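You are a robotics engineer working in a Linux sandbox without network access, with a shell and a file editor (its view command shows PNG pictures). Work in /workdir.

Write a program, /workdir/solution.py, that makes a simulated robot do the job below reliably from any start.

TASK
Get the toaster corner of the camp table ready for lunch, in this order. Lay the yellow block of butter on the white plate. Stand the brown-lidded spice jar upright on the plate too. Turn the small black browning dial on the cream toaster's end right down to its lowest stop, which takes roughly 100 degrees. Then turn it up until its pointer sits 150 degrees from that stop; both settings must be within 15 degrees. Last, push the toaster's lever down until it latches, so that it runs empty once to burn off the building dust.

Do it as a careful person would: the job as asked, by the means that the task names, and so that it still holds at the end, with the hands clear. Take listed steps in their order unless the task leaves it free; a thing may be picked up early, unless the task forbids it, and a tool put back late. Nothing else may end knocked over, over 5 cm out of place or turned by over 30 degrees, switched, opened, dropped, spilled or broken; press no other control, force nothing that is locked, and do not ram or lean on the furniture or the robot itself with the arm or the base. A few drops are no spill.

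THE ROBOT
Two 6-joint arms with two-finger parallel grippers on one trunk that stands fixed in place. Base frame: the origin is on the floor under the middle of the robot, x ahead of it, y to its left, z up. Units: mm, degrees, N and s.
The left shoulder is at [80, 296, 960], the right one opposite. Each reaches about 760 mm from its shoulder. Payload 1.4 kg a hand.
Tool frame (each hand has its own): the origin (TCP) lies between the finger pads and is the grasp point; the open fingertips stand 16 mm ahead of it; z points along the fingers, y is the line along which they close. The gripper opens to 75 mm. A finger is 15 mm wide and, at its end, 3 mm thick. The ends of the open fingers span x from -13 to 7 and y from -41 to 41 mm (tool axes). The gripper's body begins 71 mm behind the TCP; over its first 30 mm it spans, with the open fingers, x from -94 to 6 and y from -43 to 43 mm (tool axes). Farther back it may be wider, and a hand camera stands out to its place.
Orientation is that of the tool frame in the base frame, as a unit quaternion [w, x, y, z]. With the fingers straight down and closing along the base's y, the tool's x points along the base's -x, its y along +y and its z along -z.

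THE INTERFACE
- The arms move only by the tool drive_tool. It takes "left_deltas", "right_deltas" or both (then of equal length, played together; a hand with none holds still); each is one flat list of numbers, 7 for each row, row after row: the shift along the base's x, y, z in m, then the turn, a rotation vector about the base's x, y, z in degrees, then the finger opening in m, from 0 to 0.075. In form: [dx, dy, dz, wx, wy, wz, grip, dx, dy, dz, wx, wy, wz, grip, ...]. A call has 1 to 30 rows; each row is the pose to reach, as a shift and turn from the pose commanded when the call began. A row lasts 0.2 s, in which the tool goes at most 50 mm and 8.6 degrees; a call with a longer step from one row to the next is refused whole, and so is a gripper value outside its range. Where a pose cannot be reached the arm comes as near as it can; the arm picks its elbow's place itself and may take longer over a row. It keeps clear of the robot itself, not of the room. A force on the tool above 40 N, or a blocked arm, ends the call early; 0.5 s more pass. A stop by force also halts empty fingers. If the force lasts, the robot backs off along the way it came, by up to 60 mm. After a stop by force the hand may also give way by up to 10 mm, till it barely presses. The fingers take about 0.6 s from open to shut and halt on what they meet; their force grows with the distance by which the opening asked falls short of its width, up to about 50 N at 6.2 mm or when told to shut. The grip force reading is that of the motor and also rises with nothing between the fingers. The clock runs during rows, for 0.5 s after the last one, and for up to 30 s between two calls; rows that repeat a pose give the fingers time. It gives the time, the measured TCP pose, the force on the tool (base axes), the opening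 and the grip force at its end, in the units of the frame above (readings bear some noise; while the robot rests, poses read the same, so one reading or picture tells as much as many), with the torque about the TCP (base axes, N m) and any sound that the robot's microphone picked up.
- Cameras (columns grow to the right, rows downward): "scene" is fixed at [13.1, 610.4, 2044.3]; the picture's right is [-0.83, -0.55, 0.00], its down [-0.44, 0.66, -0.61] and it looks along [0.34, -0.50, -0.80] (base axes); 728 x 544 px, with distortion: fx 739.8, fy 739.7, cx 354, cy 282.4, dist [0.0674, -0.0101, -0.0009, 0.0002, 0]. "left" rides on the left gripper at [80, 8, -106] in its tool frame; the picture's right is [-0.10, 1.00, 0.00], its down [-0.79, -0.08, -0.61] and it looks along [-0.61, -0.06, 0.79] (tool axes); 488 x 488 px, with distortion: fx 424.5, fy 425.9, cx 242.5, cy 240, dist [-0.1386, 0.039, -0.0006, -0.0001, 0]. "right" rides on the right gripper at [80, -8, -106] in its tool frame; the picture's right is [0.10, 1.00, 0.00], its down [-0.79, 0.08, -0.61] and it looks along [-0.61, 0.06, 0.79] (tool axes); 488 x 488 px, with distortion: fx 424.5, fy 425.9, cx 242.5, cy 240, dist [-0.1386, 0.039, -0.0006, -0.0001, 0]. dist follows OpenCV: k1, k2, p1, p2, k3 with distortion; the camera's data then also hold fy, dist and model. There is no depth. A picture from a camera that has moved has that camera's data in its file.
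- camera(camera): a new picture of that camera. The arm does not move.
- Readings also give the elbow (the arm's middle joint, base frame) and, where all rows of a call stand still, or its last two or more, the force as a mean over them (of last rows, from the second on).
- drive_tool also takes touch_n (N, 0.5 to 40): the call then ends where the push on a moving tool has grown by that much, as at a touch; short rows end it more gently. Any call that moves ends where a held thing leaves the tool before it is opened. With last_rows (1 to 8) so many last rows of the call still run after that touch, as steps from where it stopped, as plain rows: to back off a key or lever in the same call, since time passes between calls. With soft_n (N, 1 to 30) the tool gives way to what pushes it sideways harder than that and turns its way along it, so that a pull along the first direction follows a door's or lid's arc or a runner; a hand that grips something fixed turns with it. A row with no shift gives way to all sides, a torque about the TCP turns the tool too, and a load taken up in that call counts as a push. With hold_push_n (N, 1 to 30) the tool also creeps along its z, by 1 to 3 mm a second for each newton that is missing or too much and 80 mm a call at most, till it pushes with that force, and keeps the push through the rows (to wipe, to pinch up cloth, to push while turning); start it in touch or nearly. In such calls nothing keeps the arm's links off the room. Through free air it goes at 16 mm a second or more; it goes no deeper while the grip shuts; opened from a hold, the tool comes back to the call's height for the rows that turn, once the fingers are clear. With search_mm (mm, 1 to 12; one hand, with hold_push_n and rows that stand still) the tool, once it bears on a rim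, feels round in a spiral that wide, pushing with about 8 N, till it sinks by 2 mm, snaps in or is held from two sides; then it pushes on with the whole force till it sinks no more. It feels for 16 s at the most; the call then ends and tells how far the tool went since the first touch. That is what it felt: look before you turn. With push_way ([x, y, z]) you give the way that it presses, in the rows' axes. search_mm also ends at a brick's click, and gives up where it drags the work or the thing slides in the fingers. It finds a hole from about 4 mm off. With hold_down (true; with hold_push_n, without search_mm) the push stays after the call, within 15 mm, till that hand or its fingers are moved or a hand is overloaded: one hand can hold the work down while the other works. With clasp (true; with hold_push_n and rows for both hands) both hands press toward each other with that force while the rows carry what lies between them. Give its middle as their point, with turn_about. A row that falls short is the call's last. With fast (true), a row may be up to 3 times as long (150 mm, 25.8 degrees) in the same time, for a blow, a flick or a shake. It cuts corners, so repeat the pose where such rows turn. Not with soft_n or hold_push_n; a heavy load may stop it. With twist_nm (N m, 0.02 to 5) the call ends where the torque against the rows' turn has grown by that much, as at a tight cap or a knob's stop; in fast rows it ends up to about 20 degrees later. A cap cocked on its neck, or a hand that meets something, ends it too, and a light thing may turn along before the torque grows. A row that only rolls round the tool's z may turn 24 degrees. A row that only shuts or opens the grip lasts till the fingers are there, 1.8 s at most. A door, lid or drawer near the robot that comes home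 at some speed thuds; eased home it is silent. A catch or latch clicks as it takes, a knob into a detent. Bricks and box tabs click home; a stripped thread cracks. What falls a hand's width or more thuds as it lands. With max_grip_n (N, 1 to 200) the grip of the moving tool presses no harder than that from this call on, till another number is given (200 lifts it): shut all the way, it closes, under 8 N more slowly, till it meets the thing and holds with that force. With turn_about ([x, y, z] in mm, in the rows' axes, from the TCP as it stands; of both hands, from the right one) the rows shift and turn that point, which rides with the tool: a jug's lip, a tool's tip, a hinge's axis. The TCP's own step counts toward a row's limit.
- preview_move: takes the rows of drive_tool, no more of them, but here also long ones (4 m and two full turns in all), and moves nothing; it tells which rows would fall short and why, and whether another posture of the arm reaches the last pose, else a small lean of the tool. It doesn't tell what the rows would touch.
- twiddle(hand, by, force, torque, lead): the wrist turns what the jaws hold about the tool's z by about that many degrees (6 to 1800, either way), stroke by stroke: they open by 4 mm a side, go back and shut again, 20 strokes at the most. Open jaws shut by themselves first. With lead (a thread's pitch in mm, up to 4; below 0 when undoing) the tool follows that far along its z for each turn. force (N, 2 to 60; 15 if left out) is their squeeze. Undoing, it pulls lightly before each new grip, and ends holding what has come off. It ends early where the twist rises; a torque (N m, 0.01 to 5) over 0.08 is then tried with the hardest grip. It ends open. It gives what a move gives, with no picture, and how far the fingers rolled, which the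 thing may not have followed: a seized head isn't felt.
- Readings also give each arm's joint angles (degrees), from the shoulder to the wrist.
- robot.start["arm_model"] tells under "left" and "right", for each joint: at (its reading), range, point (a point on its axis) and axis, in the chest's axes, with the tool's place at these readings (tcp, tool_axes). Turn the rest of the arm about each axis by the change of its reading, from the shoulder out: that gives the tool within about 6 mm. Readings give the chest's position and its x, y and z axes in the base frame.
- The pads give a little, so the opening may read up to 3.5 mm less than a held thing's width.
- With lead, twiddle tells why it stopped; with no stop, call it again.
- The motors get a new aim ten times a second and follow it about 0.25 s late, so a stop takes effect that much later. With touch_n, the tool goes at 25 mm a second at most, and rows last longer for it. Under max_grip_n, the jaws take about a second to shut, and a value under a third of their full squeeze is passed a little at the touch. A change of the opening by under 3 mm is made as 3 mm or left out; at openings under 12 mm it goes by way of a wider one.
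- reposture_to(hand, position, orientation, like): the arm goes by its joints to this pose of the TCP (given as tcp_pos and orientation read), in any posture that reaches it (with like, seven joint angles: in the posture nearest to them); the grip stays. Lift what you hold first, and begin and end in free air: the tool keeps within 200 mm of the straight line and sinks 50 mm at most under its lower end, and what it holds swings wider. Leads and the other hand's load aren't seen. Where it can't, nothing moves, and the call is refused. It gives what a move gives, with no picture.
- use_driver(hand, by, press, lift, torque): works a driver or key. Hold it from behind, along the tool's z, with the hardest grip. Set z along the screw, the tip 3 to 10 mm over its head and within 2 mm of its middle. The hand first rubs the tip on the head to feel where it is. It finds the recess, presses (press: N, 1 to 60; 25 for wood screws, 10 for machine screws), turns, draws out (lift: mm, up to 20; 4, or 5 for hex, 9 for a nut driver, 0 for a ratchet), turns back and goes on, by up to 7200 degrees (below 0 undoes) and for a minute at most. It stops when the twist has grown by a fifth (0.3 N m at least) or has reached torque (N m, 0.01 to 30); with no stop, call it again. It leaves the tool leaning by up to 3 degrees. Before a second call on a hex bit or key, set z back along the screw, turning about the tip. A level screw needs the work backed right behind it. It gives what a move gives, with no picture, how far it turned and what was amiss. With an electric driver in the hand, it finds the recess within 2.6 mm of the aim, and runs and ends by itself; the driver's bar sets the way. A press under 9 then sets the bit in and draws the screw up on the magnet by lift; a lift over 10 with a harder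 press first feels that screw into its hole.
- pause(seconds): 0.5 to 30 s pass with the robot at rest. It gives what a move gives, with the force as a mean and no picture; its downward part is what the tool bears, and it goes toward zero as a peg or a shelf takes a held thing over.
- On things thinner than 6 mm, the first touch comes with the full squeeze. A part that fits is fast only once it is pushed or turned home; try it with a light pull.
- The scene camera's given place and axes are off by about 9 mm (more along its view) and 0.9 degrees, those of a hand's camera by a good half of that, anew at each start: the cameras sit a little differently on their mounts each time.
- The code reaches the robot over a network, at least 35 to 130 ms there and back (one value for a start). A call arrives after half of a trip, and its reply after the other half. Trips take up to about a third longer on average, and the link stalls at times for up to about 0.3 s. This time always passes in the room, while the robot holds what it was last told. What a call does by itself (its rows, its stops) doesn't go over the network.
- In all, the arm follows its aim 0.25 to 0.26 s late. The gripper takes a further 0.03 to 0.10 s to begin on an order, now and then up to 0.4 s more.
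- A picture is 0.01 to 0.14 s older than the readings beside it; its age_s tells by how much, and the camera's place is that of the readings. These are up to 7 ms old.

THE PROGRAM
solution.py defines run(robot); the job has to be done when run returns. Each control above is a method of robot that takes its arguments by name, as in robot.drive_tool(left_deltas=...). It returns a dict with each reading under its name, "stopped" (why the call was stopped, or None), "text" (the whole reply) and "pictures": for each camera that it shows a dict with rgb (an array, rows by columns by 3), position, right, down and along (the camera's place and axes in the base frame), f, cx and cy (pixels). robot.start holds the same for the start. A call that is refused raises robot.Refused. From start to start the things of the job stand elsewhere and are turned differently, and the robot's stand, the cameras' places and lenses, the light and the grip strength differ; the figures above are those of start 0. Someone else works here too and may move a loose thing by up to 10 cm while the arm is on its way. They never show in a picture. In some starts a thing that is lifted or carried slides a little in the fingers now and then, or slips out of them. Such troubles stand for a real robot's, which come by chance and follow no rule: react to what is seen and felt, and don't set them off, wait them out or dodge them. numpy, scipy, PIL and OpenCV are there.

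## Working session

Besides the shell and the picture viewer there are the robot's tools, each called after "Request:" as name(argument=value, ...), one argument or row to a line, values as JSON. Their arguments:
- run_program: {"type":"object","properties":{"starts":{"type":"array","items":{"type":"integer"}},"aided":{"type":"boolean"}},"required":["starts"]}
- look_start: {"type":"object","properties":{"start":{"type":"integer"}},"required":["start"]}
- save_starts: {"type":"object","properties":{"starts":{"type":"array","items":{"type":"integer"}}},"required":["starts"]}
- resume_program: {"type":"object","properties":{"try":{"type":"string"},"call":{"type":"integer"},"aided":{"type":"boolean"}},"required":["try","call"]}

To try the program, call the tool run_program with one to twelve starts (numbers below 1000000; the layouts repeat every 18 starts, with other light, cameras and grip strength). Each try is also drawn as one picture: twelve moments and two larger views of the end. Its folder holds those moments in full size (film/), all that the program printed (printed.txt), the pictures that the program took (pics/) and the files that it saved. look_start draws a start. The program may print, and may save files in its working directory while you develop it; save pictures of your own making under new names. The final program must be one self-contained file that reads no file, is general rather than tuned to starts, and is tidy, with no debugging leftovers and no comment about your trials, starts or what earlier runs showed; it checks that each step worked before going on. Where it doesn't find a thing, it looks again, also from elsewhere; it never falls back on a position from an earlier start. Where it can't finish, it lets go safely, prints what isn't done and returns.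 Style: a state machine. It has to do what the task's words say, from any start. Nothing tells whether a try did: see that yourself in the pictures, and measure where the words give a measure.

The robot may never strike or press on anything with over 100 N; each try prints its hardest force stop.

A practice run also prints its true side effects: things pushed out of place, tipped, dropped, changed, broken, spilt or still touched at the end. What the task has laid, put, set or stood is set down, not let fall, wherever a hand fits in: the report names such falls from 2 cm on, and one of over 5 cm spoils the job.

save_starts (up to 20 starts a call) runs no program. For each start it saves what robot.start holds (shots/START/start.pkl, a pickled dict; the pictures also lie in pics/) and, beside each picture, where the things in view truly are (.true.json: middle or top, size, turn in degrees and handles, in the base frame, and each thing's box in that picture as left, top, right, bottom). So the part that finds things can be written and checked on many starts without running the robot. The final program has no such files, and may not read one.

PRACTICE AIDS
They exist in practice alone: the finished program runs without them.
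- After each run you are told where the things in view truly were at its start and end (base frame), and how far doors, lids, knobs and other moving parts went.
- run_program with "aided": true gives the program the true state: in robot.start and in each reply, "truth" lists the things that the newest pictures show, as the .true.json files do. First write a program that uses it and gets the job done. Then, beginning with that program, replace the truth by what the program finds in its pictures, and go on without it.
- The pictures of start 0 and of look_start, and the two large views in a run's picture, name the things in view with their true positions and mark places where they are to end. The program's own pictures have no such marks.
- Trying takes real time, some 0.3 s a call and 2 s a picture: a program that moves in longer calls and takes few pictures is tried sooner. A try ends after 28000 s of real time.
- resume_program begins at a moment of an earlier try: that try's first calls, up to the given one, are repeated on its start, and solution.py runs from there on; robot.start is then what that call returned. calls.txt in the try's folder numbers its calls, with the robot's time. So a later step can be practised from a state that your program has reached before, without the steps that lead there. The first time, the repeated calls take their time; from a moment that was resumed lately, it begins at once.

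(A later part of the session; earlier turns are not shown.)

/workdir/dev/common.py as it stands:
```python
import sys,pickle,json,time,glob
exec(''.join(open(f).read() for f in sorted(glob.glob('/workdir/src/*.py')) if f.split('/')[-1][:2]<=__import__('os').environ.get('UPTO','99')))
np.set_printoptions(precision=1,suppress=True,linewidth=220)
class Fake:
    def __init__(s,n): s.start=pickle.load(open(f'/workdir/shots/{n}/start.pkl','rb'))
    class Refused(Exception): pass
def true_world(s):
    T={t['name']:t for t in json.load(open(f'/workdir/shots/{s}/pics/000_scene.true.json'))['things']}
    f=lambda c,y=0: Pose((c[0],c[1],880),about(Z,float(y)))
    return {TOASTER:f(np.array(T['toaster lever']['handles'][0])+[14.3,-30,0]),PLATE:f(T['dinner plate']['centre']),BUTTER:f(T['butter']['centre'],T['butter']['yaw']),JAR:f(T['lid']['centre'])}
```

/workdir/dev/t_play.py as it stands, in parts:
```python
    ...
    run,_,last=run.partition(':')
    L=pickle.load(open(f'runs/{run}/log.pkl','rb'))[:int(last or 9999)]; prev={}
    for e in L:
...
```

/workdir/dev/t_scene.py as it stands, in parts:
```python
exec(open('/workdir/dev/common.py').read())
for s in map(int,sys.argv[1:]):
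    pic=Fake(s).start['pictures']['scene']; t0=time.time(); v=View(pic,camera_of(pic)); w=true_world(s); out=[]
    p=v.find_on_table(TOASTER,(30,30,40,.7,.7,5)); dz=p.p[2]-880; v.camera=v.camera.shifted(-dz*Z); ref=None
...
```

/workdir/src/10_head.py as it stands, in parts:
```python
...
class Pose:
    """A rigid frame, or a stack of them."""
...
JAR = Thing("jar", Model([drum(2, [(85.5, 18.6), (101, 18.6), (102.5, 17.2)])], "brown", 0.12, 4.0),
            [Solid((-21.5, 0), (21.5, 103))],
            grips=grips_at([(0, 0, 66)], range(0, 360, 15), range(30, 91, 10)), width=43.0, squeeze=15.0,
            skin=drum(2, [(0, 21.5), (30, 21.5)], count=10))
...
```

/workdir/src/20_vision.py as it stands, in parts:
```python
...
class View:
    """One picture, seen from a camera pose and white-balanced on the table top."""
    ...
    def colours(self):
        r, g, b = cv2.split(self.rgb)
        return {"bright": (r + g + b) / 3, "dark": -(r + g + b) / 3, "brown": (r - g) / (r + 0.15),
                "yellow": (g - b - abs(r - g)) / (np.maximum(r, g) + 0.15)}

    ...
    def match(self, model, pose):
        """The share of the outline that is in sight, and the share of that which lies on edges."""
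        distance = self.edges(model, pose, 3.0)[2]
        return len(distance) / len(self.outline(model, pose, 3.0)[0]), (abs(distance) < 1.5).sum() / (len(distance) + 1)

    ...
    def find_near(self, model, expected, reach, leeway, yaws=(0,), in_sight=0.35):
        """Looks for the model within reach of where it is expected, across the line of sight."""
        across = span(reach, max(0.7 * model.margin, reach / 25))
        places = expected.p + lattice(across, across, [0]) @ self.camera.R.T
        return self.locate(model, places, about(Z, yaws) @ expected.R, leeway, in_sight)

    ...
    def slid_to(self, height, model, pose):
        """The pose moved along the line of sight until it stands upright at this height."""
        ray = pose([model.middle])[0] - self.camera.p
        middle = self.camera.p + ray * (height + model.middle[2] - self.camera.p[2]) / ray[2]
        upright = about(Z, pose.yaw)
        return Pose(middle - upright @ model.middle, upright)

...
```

```bash
cd /workdir; cat runs/006_start4/notes.txt | sed 's/dq \[[^]]*\]//; s/array//' | cut -c1-175 | sed -n 16,100p
```

```text
[12] == SURVEY
[13]   locate bright 1 (([523.8, 200.3, 878.1]), -0.5, [1.0, 0.99])
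[13]   locate yellow 1 (([449.7, -19. , 876. ]), 167.5, [1.0, 0.99])
[13]   locate brown 1 (([551.6, -52.8, 881.4]), 1.9, [1.0, 0.97])
[13] == PICK butter left 21 goal [527.8 226.1 889. ]
[15]  l t52 n54 at [399.  -8. 963.] off [2.5 2.4 0.1 0.  0.2 0.1]  strain [-0.1  0.1  0.1 -0.3  0.  -0.2] F [-5.  8. -3.] gap 75.0 0.1
[16]   locate yellow 1 None
[16] TROUBLE in pick the butter is not in sight where it was
[16] == RECOVER
[17]  l t53 n2 at [399.  -8. 963.] off [ 0.1 -0.1  0.8 -0.   0.1  0. ]  strain [-0.   0.   0.3 -0.5  0.2 -0.2] F [-3.  4. -2.] gap 75.0 0.1
[18]  l t55 n5 at [ 354.    1. 1020.] off [ 2.2 -1.4 -0.6  0.2 -0.3  0.1]  strain [-0.  -0.5  0.7 -0.3 -0.1 -0.1] F [ 3. -2. -1.] gap 75.0 0.1
[18] == SURVEY
[20]  l t66 n52 at [178. 317. 976.] off [-3.2 -0.4 -2.7 -0.2 -0.3 -0.5]  strain [ 0.   0.7 -0.3 -0.2  0.2  0.3] F [ 2. -2.  2.] gap 75.0 0.1
[21]   locate bright 1 (([523.9, 200.5, 877.8]), 0.5, [1.0, 0.99])
[21]   locate yellow 1 (([435.6, -75.8, 874.6]), 167.3, [1.0, 0.97])
[21]   locate brown 1 (([551.7, -52.6, 881. ]), 2.6, [1.0, 0.97])
[21] == PICK butter left 21 goal [527.8 226.1 889. ]
[24]  l t82 n62 at [395. -74. 962.] off [ 1.7 -4.  -0.8 -0.4 -0.1  0.3]  strain [-0.1 -0.   0.5 -0.1  0.1 -0.1] F [-3.  5.  0.] gap 75.0 0.0
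[25]   locate yellow 1 (([431.5, -83.1, 871.1]), 167.8, [0.7, 0.92])
[25]   correct left by [ 5.7  1.9 10.1  1.4  1.6 -0.5] error [ 9.8 19.6  0.9  3.9 -0.1 -0.7]
[26]  l t83 n2 at [399. -69. 948.] off [-0.8  2.4 -6.9  0.9  0.8  0.2]  strain [ 0.  -0.6  0.2 -0.3  0.1 -0.3] F [ 6. -8.  2.] gap 75.0 0.2
[27]  l t84 n1 at [400. -71. 955.] off [-0.2  0.5  0.4  0.  -0.4 -0. ]  strain [-0.1 -0.3 -0.4  0.2 -0.2 -0.1] F [-1.  4. -3.] gap 75.0 0.1
[28]  l t85 n4 at [422. -77. 933.] off [ 0.8 -0.4  5.3 -0.3 -0.3  0.1]  strain [-0.1  0.1  0.1 -0.2 -0.3 -0.2] F [-4.  4. -0.] gap 75.0 0.1
[29]  l t86 n1 at [422. -76. 926.] off [ 0.3 -0.1 -1.7 -0.1  0.1 -0.2]  strain [ 0.1  0.  -0.2  0.3  0.   0.1] F [-5.  7. -0.] gap 75.0 0.1
[30]   locate yellow 1 (([436., -78., 882.]), 167.5, [1.0, 0.8])
[30]   correct left by [-1.7 -1.  -2.1 -0.2 -0.4 -0.1] error [ 8.1 18.5 -1.3  3.7 -0.5 -0.8]
[31]  l t87 n3 at [441. -81. 908.] off [ 0.5 -0.6  3.4  0.  -0.4 -0.1]  strain [-0.   0.3 -0.3  0.4 -0.2  0.3] F [-4.  2.  1.] gap 75.0 0.0
[32]  l t88 n1 at [441. -81. 905.] off [ 0.4 -0.8 -0.1 -0.2  0.4  0.3]  strain [ 0.1 -0.1  0.5 -0.3  0.1 -0.1] F [ 0. -1.  1.] gap 75.0 0.0
[33]   locate yellow 1 (([434.7, -79.3, 880.6]), 167.2, [0.88, 0.74])
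[33]   correct left by [ 0.  -0.1 -0.6  0.5  0.3  0.1] error [ 8.1 18.5 -1.9  4.2 -0.2 -0.7]
[34]  l t92 n8 at [441. -81. 900.] off [ 0.3  0.3 -4.5  0.2  0.1  0.2]  strain [ 0.1 -0.3 -0.1  0.5  0.1 -0.1] F [ 2. -3.  2.] gap 52.3 5.3
[35]  l t94 n5 at [435. -78. 937.] off [ -5.4   3.  -11.4   2.1   2.   -0.1]  strain [-0.1 -1.8  0.9 -2.   0.3 -0.3] F [ 6. -7. -2.] gap 52.1 4.5
[36]  l t95 n2 at [440. -78. 944.] off [-0.5  2.1 -3.6  0.2  0.1 -0.3]  strain [ 0.1 -1.4 -0.4 -1.1  0.4  0.1] F [ 8. -9.  0.] gap 52.1 4.8
[37]  l t95 n1 at [440. -82. 952.] off [-0.8 -1.5  4.2 -0.2 -0.3 -0.3]  strain [-0.1 -1.2  0.  -1.5  0.4  0.2] F [-3.  4. -4.] gap 52.1 4.2
[38]  l t96 n1 at [442. -79. 946.] off [ 1.1  1.3 -1.6 -0.2 -0.1  0.2]  strain [ 0.1 -1.  -0.8 -0.6  0.4  0.2] F [ 3. -5.  0.] gap 52.1 4.5
[38] == CARRY
[39]  l t102 n24 at [533. 226. 952.] off [-0.7  0.8  3.5  0.3 -0.   0.3]  strain [-0.  -0.7 -0.4 -1.4 -0.1  0.1] F [-5.  0. -3.] gap 52.1 5.1
[40]  l t102 n1 at [533. 225. 945.] off [-0.9 -0.1 -3.  -0.2  0.1 -0.1]  strain [ 0.  -0.7 -1.1 -0.8  0.2  0.1] F [-4.  0. -2.] gap 52.1 4.7
[41]  l t103 n1 at [534. 225. 950.] off [ 0.  -0.4  1.8  0.3  0.2  0.2]  strain [-0.2 -0.8 -0.3 -1.7 -0.3  0. ] F [-2.  0. -4.] gap 52.1 5.1
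[41] == SET_DOWN
[42]  l t104 n3 at [533. 225. 925.] off [-1.  -0.  -0.6 -0.1 -0.  -0.1]  strain [-0.2 -0.6 -0.8 -1.4 -0.2  0.1] F [ 2. -1.  1.] gap 52.1 5.3
[43]  l t106 n3 at [534. 226. 917.] off [ 0.5  0.9  0.  -0.2 -0.1  0.1]  strain [-0.  -0.6 -0.9 -1.1 -0.   0. ] F [ 1. -1.  0.] gap 52.1 4.8
[44]  l t107 n3 at [534. 225. 909.] off [ 0.  -0.2 -0.2  0.2  0.1  0.1]  strain [-0.1 -0.6 -0.8 -1.3 -0.4 -0.1] F [-0.  1. -0.] gap 52.1 5.2
[45]  l t108 n3 at [535. 226. 905.] off [ 1.8  1.   4.1 -0.1 -0.5 -0.1]  strain [ 0.1 -0.4 -0.4 -1.4 -0.2  0.1] F [ 0. -0.  4.] gap 52.1 5.5
[46]  l t109 n3 at [538. 224. 904.] off [ 4.8 -1.2  7.1 -0.2 -1.6  0.1]  strain [-0.   0.1 -0.3 -0.4 -0.3  0.1] F [-5.  0.  2.] gap 52.1 4.7
[47]  l t111 n2 at [539. 223. 905.] off [ 0.1 -0.5  1.  -0.1 -0.1 -0. ]  strain [-0.1  0.2 -0.3 -0.4 -0.2  0. ] F [-1. -0. -0.] gap 75.0 0.0
[48]  l t114 n10 at [490. 233. 973.] off [ 3.7 -0.1  1.4 -0.2 -0.8  0. ]  strain [ 0.   0.1 -0.1  0.5 -0.2  0. ] F [-1. -1. -3.] gap 75.0 0.0
[48] == SURVEY
[50]  l t121 n31 at [182. 318. 986.] off [-2.7 -0.1  0.7 -0.1  0.1 -0. ]  strain [ 0.2  0.5 -0.1 -0.2 -0.   0.1] F [ 0. -3.  0.] gap 75.0 0.2
[51]   locate bright 1 (([524. , 200.7, 877.9]), 0.8, [1.0, 0.99])
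[51]   locate yellow 1 (([534.5, 228. , 879.1]), 170.6, [1.0, 0.99])
[51]   locate brown 1 (([551.7, -52.7, 881.2]), 2.1, [1.0, 0.97])
[51] == PICK jar left 23 goal [515.1 158.8 889. ]
[54]  l t138 n70 at [486. -56. 981.] off [-1.  -1.9 -2.4 -0.1  0.1  0. ]  strain [-0.   0.2  0.  -0.2 -0.1 -0.2] F [-5.  8. -2.] gap 75.0 0.1
[55]   locate brown 1 (([556.5, -53.1, 880.9]), 2.1, [1.0, 0.96])
[55]   correct left by [-4.4  1.3 -1.  -0.  -0.   0. ] error [ 3.7 19.8 -2.8  4.2 -0.2 -0.7]
[56]  l t139 n1 at [494. -56. 980.] off [-1.7 -1.8  1.3 -0.3 -0.  -0.1]  strain [-0.3  0.3 -0.2  0.   0.  -0.4] F [-4.  6. -2.] gap 75.0 0.1
[57]  l t140 n4 at [529. -51. 961.] off [ 3.2  1.6  0.5  0.1 -0.1  0.1]  strain [ 0.   0.1  0.3  0.1  0.  -0.1] F [-0. -2.  0.] gap 75.0 0.1
[58]  l t141 n1 at [525. -51. 954.] off [-1.2  1.8 -7.2  0.7  0.6 -0.2]  strain [ 0.1 -0.1 -0.7  0.5  0.2  0.2] F [ 4. -4.  1.] gap 75.0 0.1
[59]  l t142 n1 at [528. -55. 970.] off [ 1.5 -2.4  8.9 -0.6 -0.4  0.2]  strain [ 0.  -0.3  1.3 -0.8  0.1 -0.1] F [ 7. -8.  2.] gap 75.0 0.1
[60]  l t143 n1 at [525. -50. 953.] off [-1.1  2.6 -8.   0.7  0.7 -0.2]  strain [ 0.2 -0.4  0.2 -0.4  0.4  0.1] F [ 4. -6.  1.] gap 75.0 0.1
[61]   locate brown 1 None
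[61] TROUBLE in pick the jar is not in sight where it was
[61] == RECOVER
[62]  l t144 n2 at [525. -50. 953.] off [0.2 0.5 0.6 0.  0.1 0.1]  strain [ 0.2 -0.3  0.1 -0.4  0.4  0.1] F [ 4. -4.  1.] gap 75.0 0.0
[63]  l t146 n6 at [461. -52. 991.] off [ 0.2  0.5  0.2 -0.1 -0.3  0.1]  strain [ 0.2 -0.2 -0.3  0.1  0.2  0.2] F [ 3. -5.  1.] gap 75.0 0.1
[63] == SURVEY
[66]  l t162 n69 at [180. 319. 986.] off [-0.7 -0.5  1.7  0.2 -0.4  0. ]  strain [-0.4  0.3 -0.1 -0.2 -0.2 -0.3] F [ 1. -1. -1.] gap 75.0 0.1
[67]   locate bright 1 (([524. , 200.8, 877.8]), 0.5, [1.0, 0.99])
[67]   locate yellow 1 (([534.3, 227.2, 879.8]), 170.4, [1.0, 0.99])
[67]   locate brown 1 (([551.7, -52.6, 881.1]), 1.7, [1.0, 0.97])
[67] == PICK jar left 24 goal [515.1 158.8 889. ]
[70]  l t178 n69 at [490. -52. 983.] off [ 3.   1.3 -0.4  0.2  0.2  0.2]  strain [-0.1 -0.1  0.6 -0.6 -0.1 -0.2] F [-3.  5. -1.] gap 75.0 0.1
[71]   locate brown 1 (([550.6, -51.6, 879.9]), 1.7, [1.0, 0.98])
[71]   correct left by [ 1.2 -0.1 -0.  -0.  -0.2  0. ] error [ 4.9 19.7 -2.9  4.2 -0.4 -0.7]
[72]  l t179 n1 at [496. -54. 979.] off [ 0.6 -0.6  0.7 -0.  -0.3 -0.2]  strain [-0.1 -0.   0.3  0.2  0.   0.2] F [-5.  6. -3.] gap 75.0 0.0
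[73]  l t181 n4 at [525. -51. 961.] off [-0.8  1.5 -0.1 -0.   0.2  0.2]  strain [-0.   0.2 -0.  -0.  -0.  -0. ] F [-7.  7. -2.] gap 75.0 0.1
[74]   locate brown 1 (([556.8, -49. , 881.7]), 1.7, [1.0, 0.75])
[74]   correct left by [-4.8 -2.8 -1.7 -0.  -0.1  0. ] error [ 0.1 16.9 -4.6  4.1 -0.5 -0.7]
[75]  l t182 n4 at [552. -52. 946.] off [-0.4  0.2  0.  -0.1 -0.   0.3]  strain [-0.1  0.3 -0.4  0.2 -0.3 -0.4] F [-10.   8.  -2.] gap 75.0 0.0
[76]   locate brown 1 (([550.3, -51.9, 880.3]), 1.7, [1.0, 0.65])
[76]   correct left by [ 2.2  0.1 -0.3 -0.   0.3 -0. ] error [ 2.3 17.  -4.8  4.1 -0.2 -0.7]
[77]  l t187 n8 at [556. -54. 948.] off [ 2.6 -1.6  2.8 -0.2 -0.2 -0.4]  strain [ 0.  -0.1  0.6  0.2  0.3  0.1] F [-2.  0.  0.] gap 41.3 14.3
[78]  l t188 n5 at [549. -49. 977.] off [ -3.5   2.5 -12.1   1.2   1.8  -0. ]  strain [ 0.  -0.7  0.2 -1.2  0.5 -0.3] F [ 6. -4. -1.] gap 41.3 14.9
[79]  l t189 n2 at [552. -54. 989.] off [-0.3 -1.9 -0.3 -0.  -0.4 -0. ]  strain [-0.2 -0.7  0.  -0.5  0.2 -0.2] F [ 5. -5. -1.] gap 41.3 14.4
```

```bash
cd /workdir; COLS=3 python3 dev/overlay.py runs/006_start4 /tmp/o.png 25 30 33 71 74 76
```

```text
(no output)
```

View /tmp/o.png

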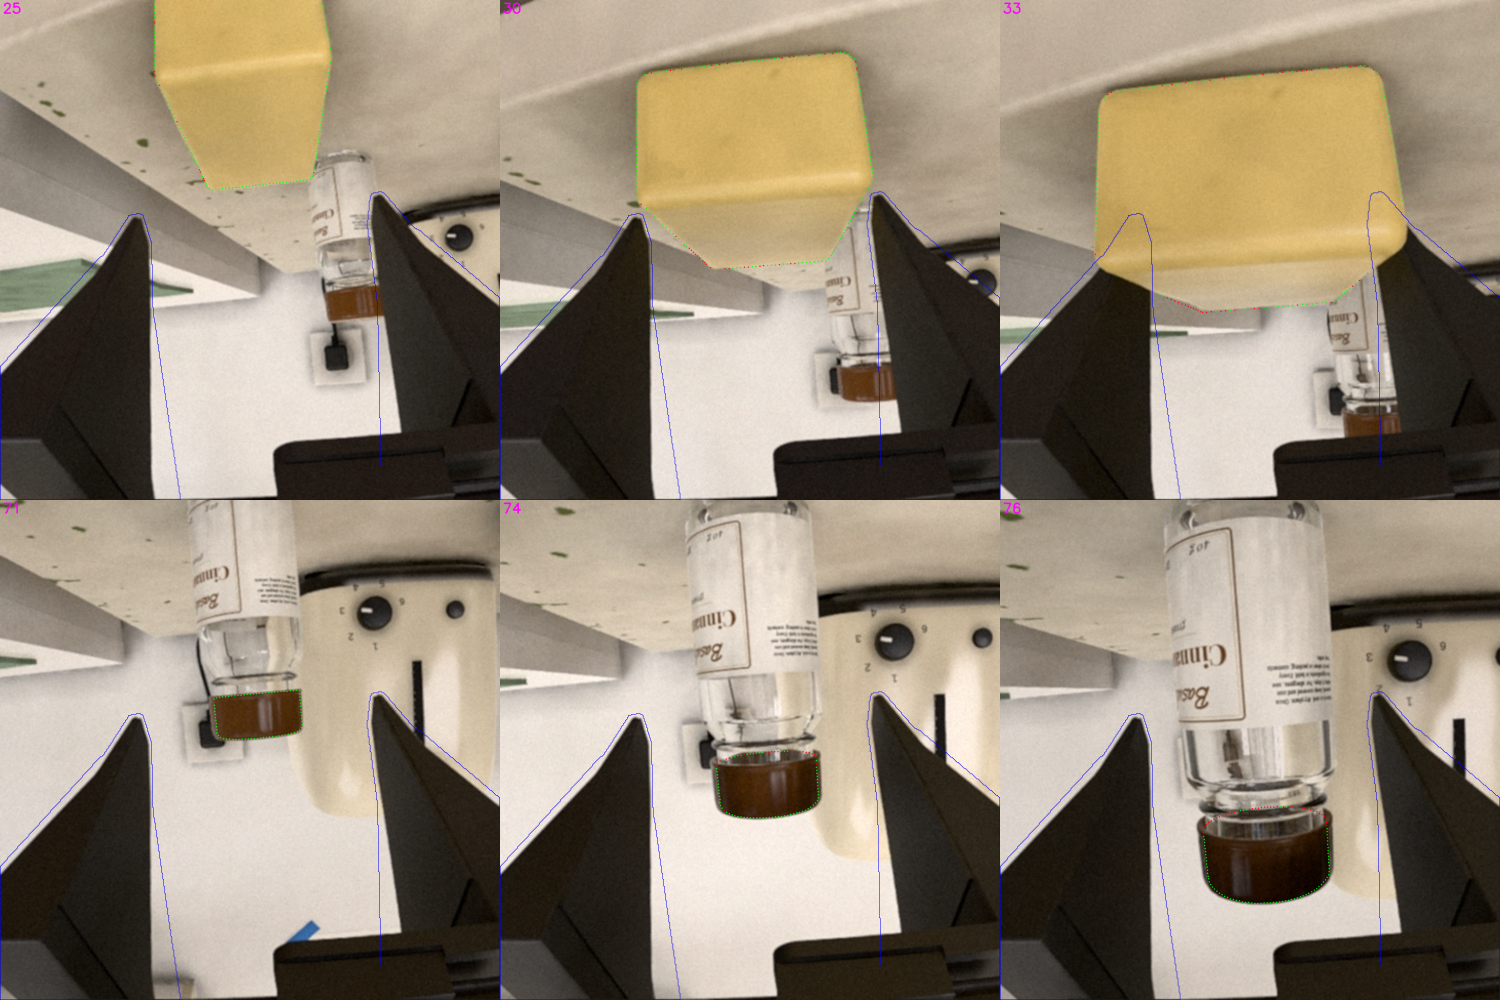

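```bash
cd /workdir; cat > dev/t_lid.py <<'E'
exec(open('/workdir/dev/common.py').read())
from dataclasses import replace
maps={'old':lambda r,g,b:(r-g)/(r+.15),'lin':lambda r,g,b:1.6*(r-g-0.15*b),'lin2':lambda r,g,b:1.6*(r-g-0.3*b),'soft':lambda r,g,b:(r-g-0.15*b)/(0.5*r+0.35)}
for run in ('006_start4','006_start9'):
    L=pickle.load(open(f'runs/{run}/log.pkl','rb')); exp=None; ref={}
    for i,e in enumerate(L,1):
        for parts,col,con,pose,cam,hid in e.get('fits',[]):
            if col!='brown': continue
            pic=list(e['reply']['pictures'].values())[0]
            if 'arm' not in e:
                if pose: exp=View(pic,Pose(*cam)).slid_to(880,JAR.model,Pose(*pose))
                continue
            out=[]
            for k,f in maps.items():
                v=View(pic,Pose(*cam)); v.hidden=hid; v.colours['brown']=f(*cv2.split(v.rgb))
                m=replace(JAR.model,agreement=0.3)
                s=v.find_near(m,exp,20,(20,20,12,.3,.3,.1))
                # jar position in the reading frame, which should be the same from look to look
                h=e['arm']; err=[x['error'] for x in L[:i] if x.get('arm')==h and 'error' in x][-1]
                out.append(f"{k} {(s.p-err[:3]).round(1)} {v.match(m,s)[1]:.2f}" if s else k+' None')
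            print(run,i,*out,sep=' | ')
E
python3 dev/t_lid.py; cat dev/t_scene.py
```

```text
006_start4 | 55 | old [548.4 -71.6 882.8] 0.96 | lin [541.9 -72.  882.3] 0.97 | lin2 [541.8 -71.9 882.3] 0.96 | soft [546.9 -71.6 882.7] 0.96
006_start4 | 61 | old [579.7 -70.3 896.4] 0.53 | lin [539.9 -70.2 881.8] 0.70 | lin2 [540.1 -70.2 881.9] 0.71 | soft [552.7 -70.2 886.4] 0.67
006_start4 | 71 | old [547.  -71.5 882.7] 0.98 | lin [543.2 -71.3 882.4] 0.98 | lin2 [543.2 -71.3 882.4] 0.99 | soft [545.5 -71.4 882.6] 0.98
006_start4 | 74 | old [552.  -68.7 884.5] 0.75 | lin [543.5 -68.8 882.2] 0.79 | lin2 [543.6 -68.8 882.3] 0.76 | soft [548.  -68.4 883.4] 0.83
006_start4 | 76 | old [550.2 -68.8 884.8] 0.65 | lin [540.9 -68.6 880.2] 0.71 | lin2 [540.7 -68.6 880.1] 0.72 | soft [550.1 -68.7 884.9] 0.69
006_start9 | 40 | old [ 482.4 -216.7  873. ] 0.91 | lin [ 483.8 -214.9  873. ] 0.96 | lin2 [ 485.3 -212.8  872.9] 0.91 | soft [ 482.9 -216.2  873. ] 0.93
006_start9 | 43 | old [ 485.5 -207.8  873.6] 0.73 | lin [ 492.8 -210.4  873.8] 0.54 | lin2 [ 492.7 -210.5  873.8] 0.55 | soft [ 493.2 -209.4  874. ] 0.55
006_start9 | 45 | old [ 488.8 -204.3  876. ] 0.66 | lin [ 486.8 -208.9  873.8] 0.70 | lin2 [ 487.  -208.6  874. ] 0.73 | soft [ 487.9 -206.6  875. ] 0.55
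exec(open('/workdir/dev/common.py').read())
for s in map(int,sys.argv[1:]):
    pic=Fake(s).start['pictures']['scene']; t0=time.time(); v=View(pic,camera_of(pic)); w=true_world(s); out=[]
    p=v.find_on_table(TOASTER,(30,30,40,.7,.7,5)); dz=p.p[2]-880; v.camera=v.camera.shifted(-dz*Z); ref=None
    for th in (TOASTER,PLATE,BUTTER,JAR):
        p=v.find_on_table(th,(30,30,8,.7,.7,15))
        if p is None: out.append(th.name+' None'); continue
        m=v.match(th.model,p); z=p.p[2]-880; p=v.slid_to(880,th.model,p); e=(p.p-w[th].p)[:2]
        if ref is None: ref=e; e2=e
        else: e2=e-ref
        out.append(f"{th.name} {e2} z{z:.0f} q{m[1]:.2f}"+(f" y{wrap(p.yaw-w[th].yaw,180):.1f}" if th in(BUTTER,TOASTER) else ''))
    print(s,f'dz{dz:.0f}',' | '.join(out),round(time.time()-t0,1))
```

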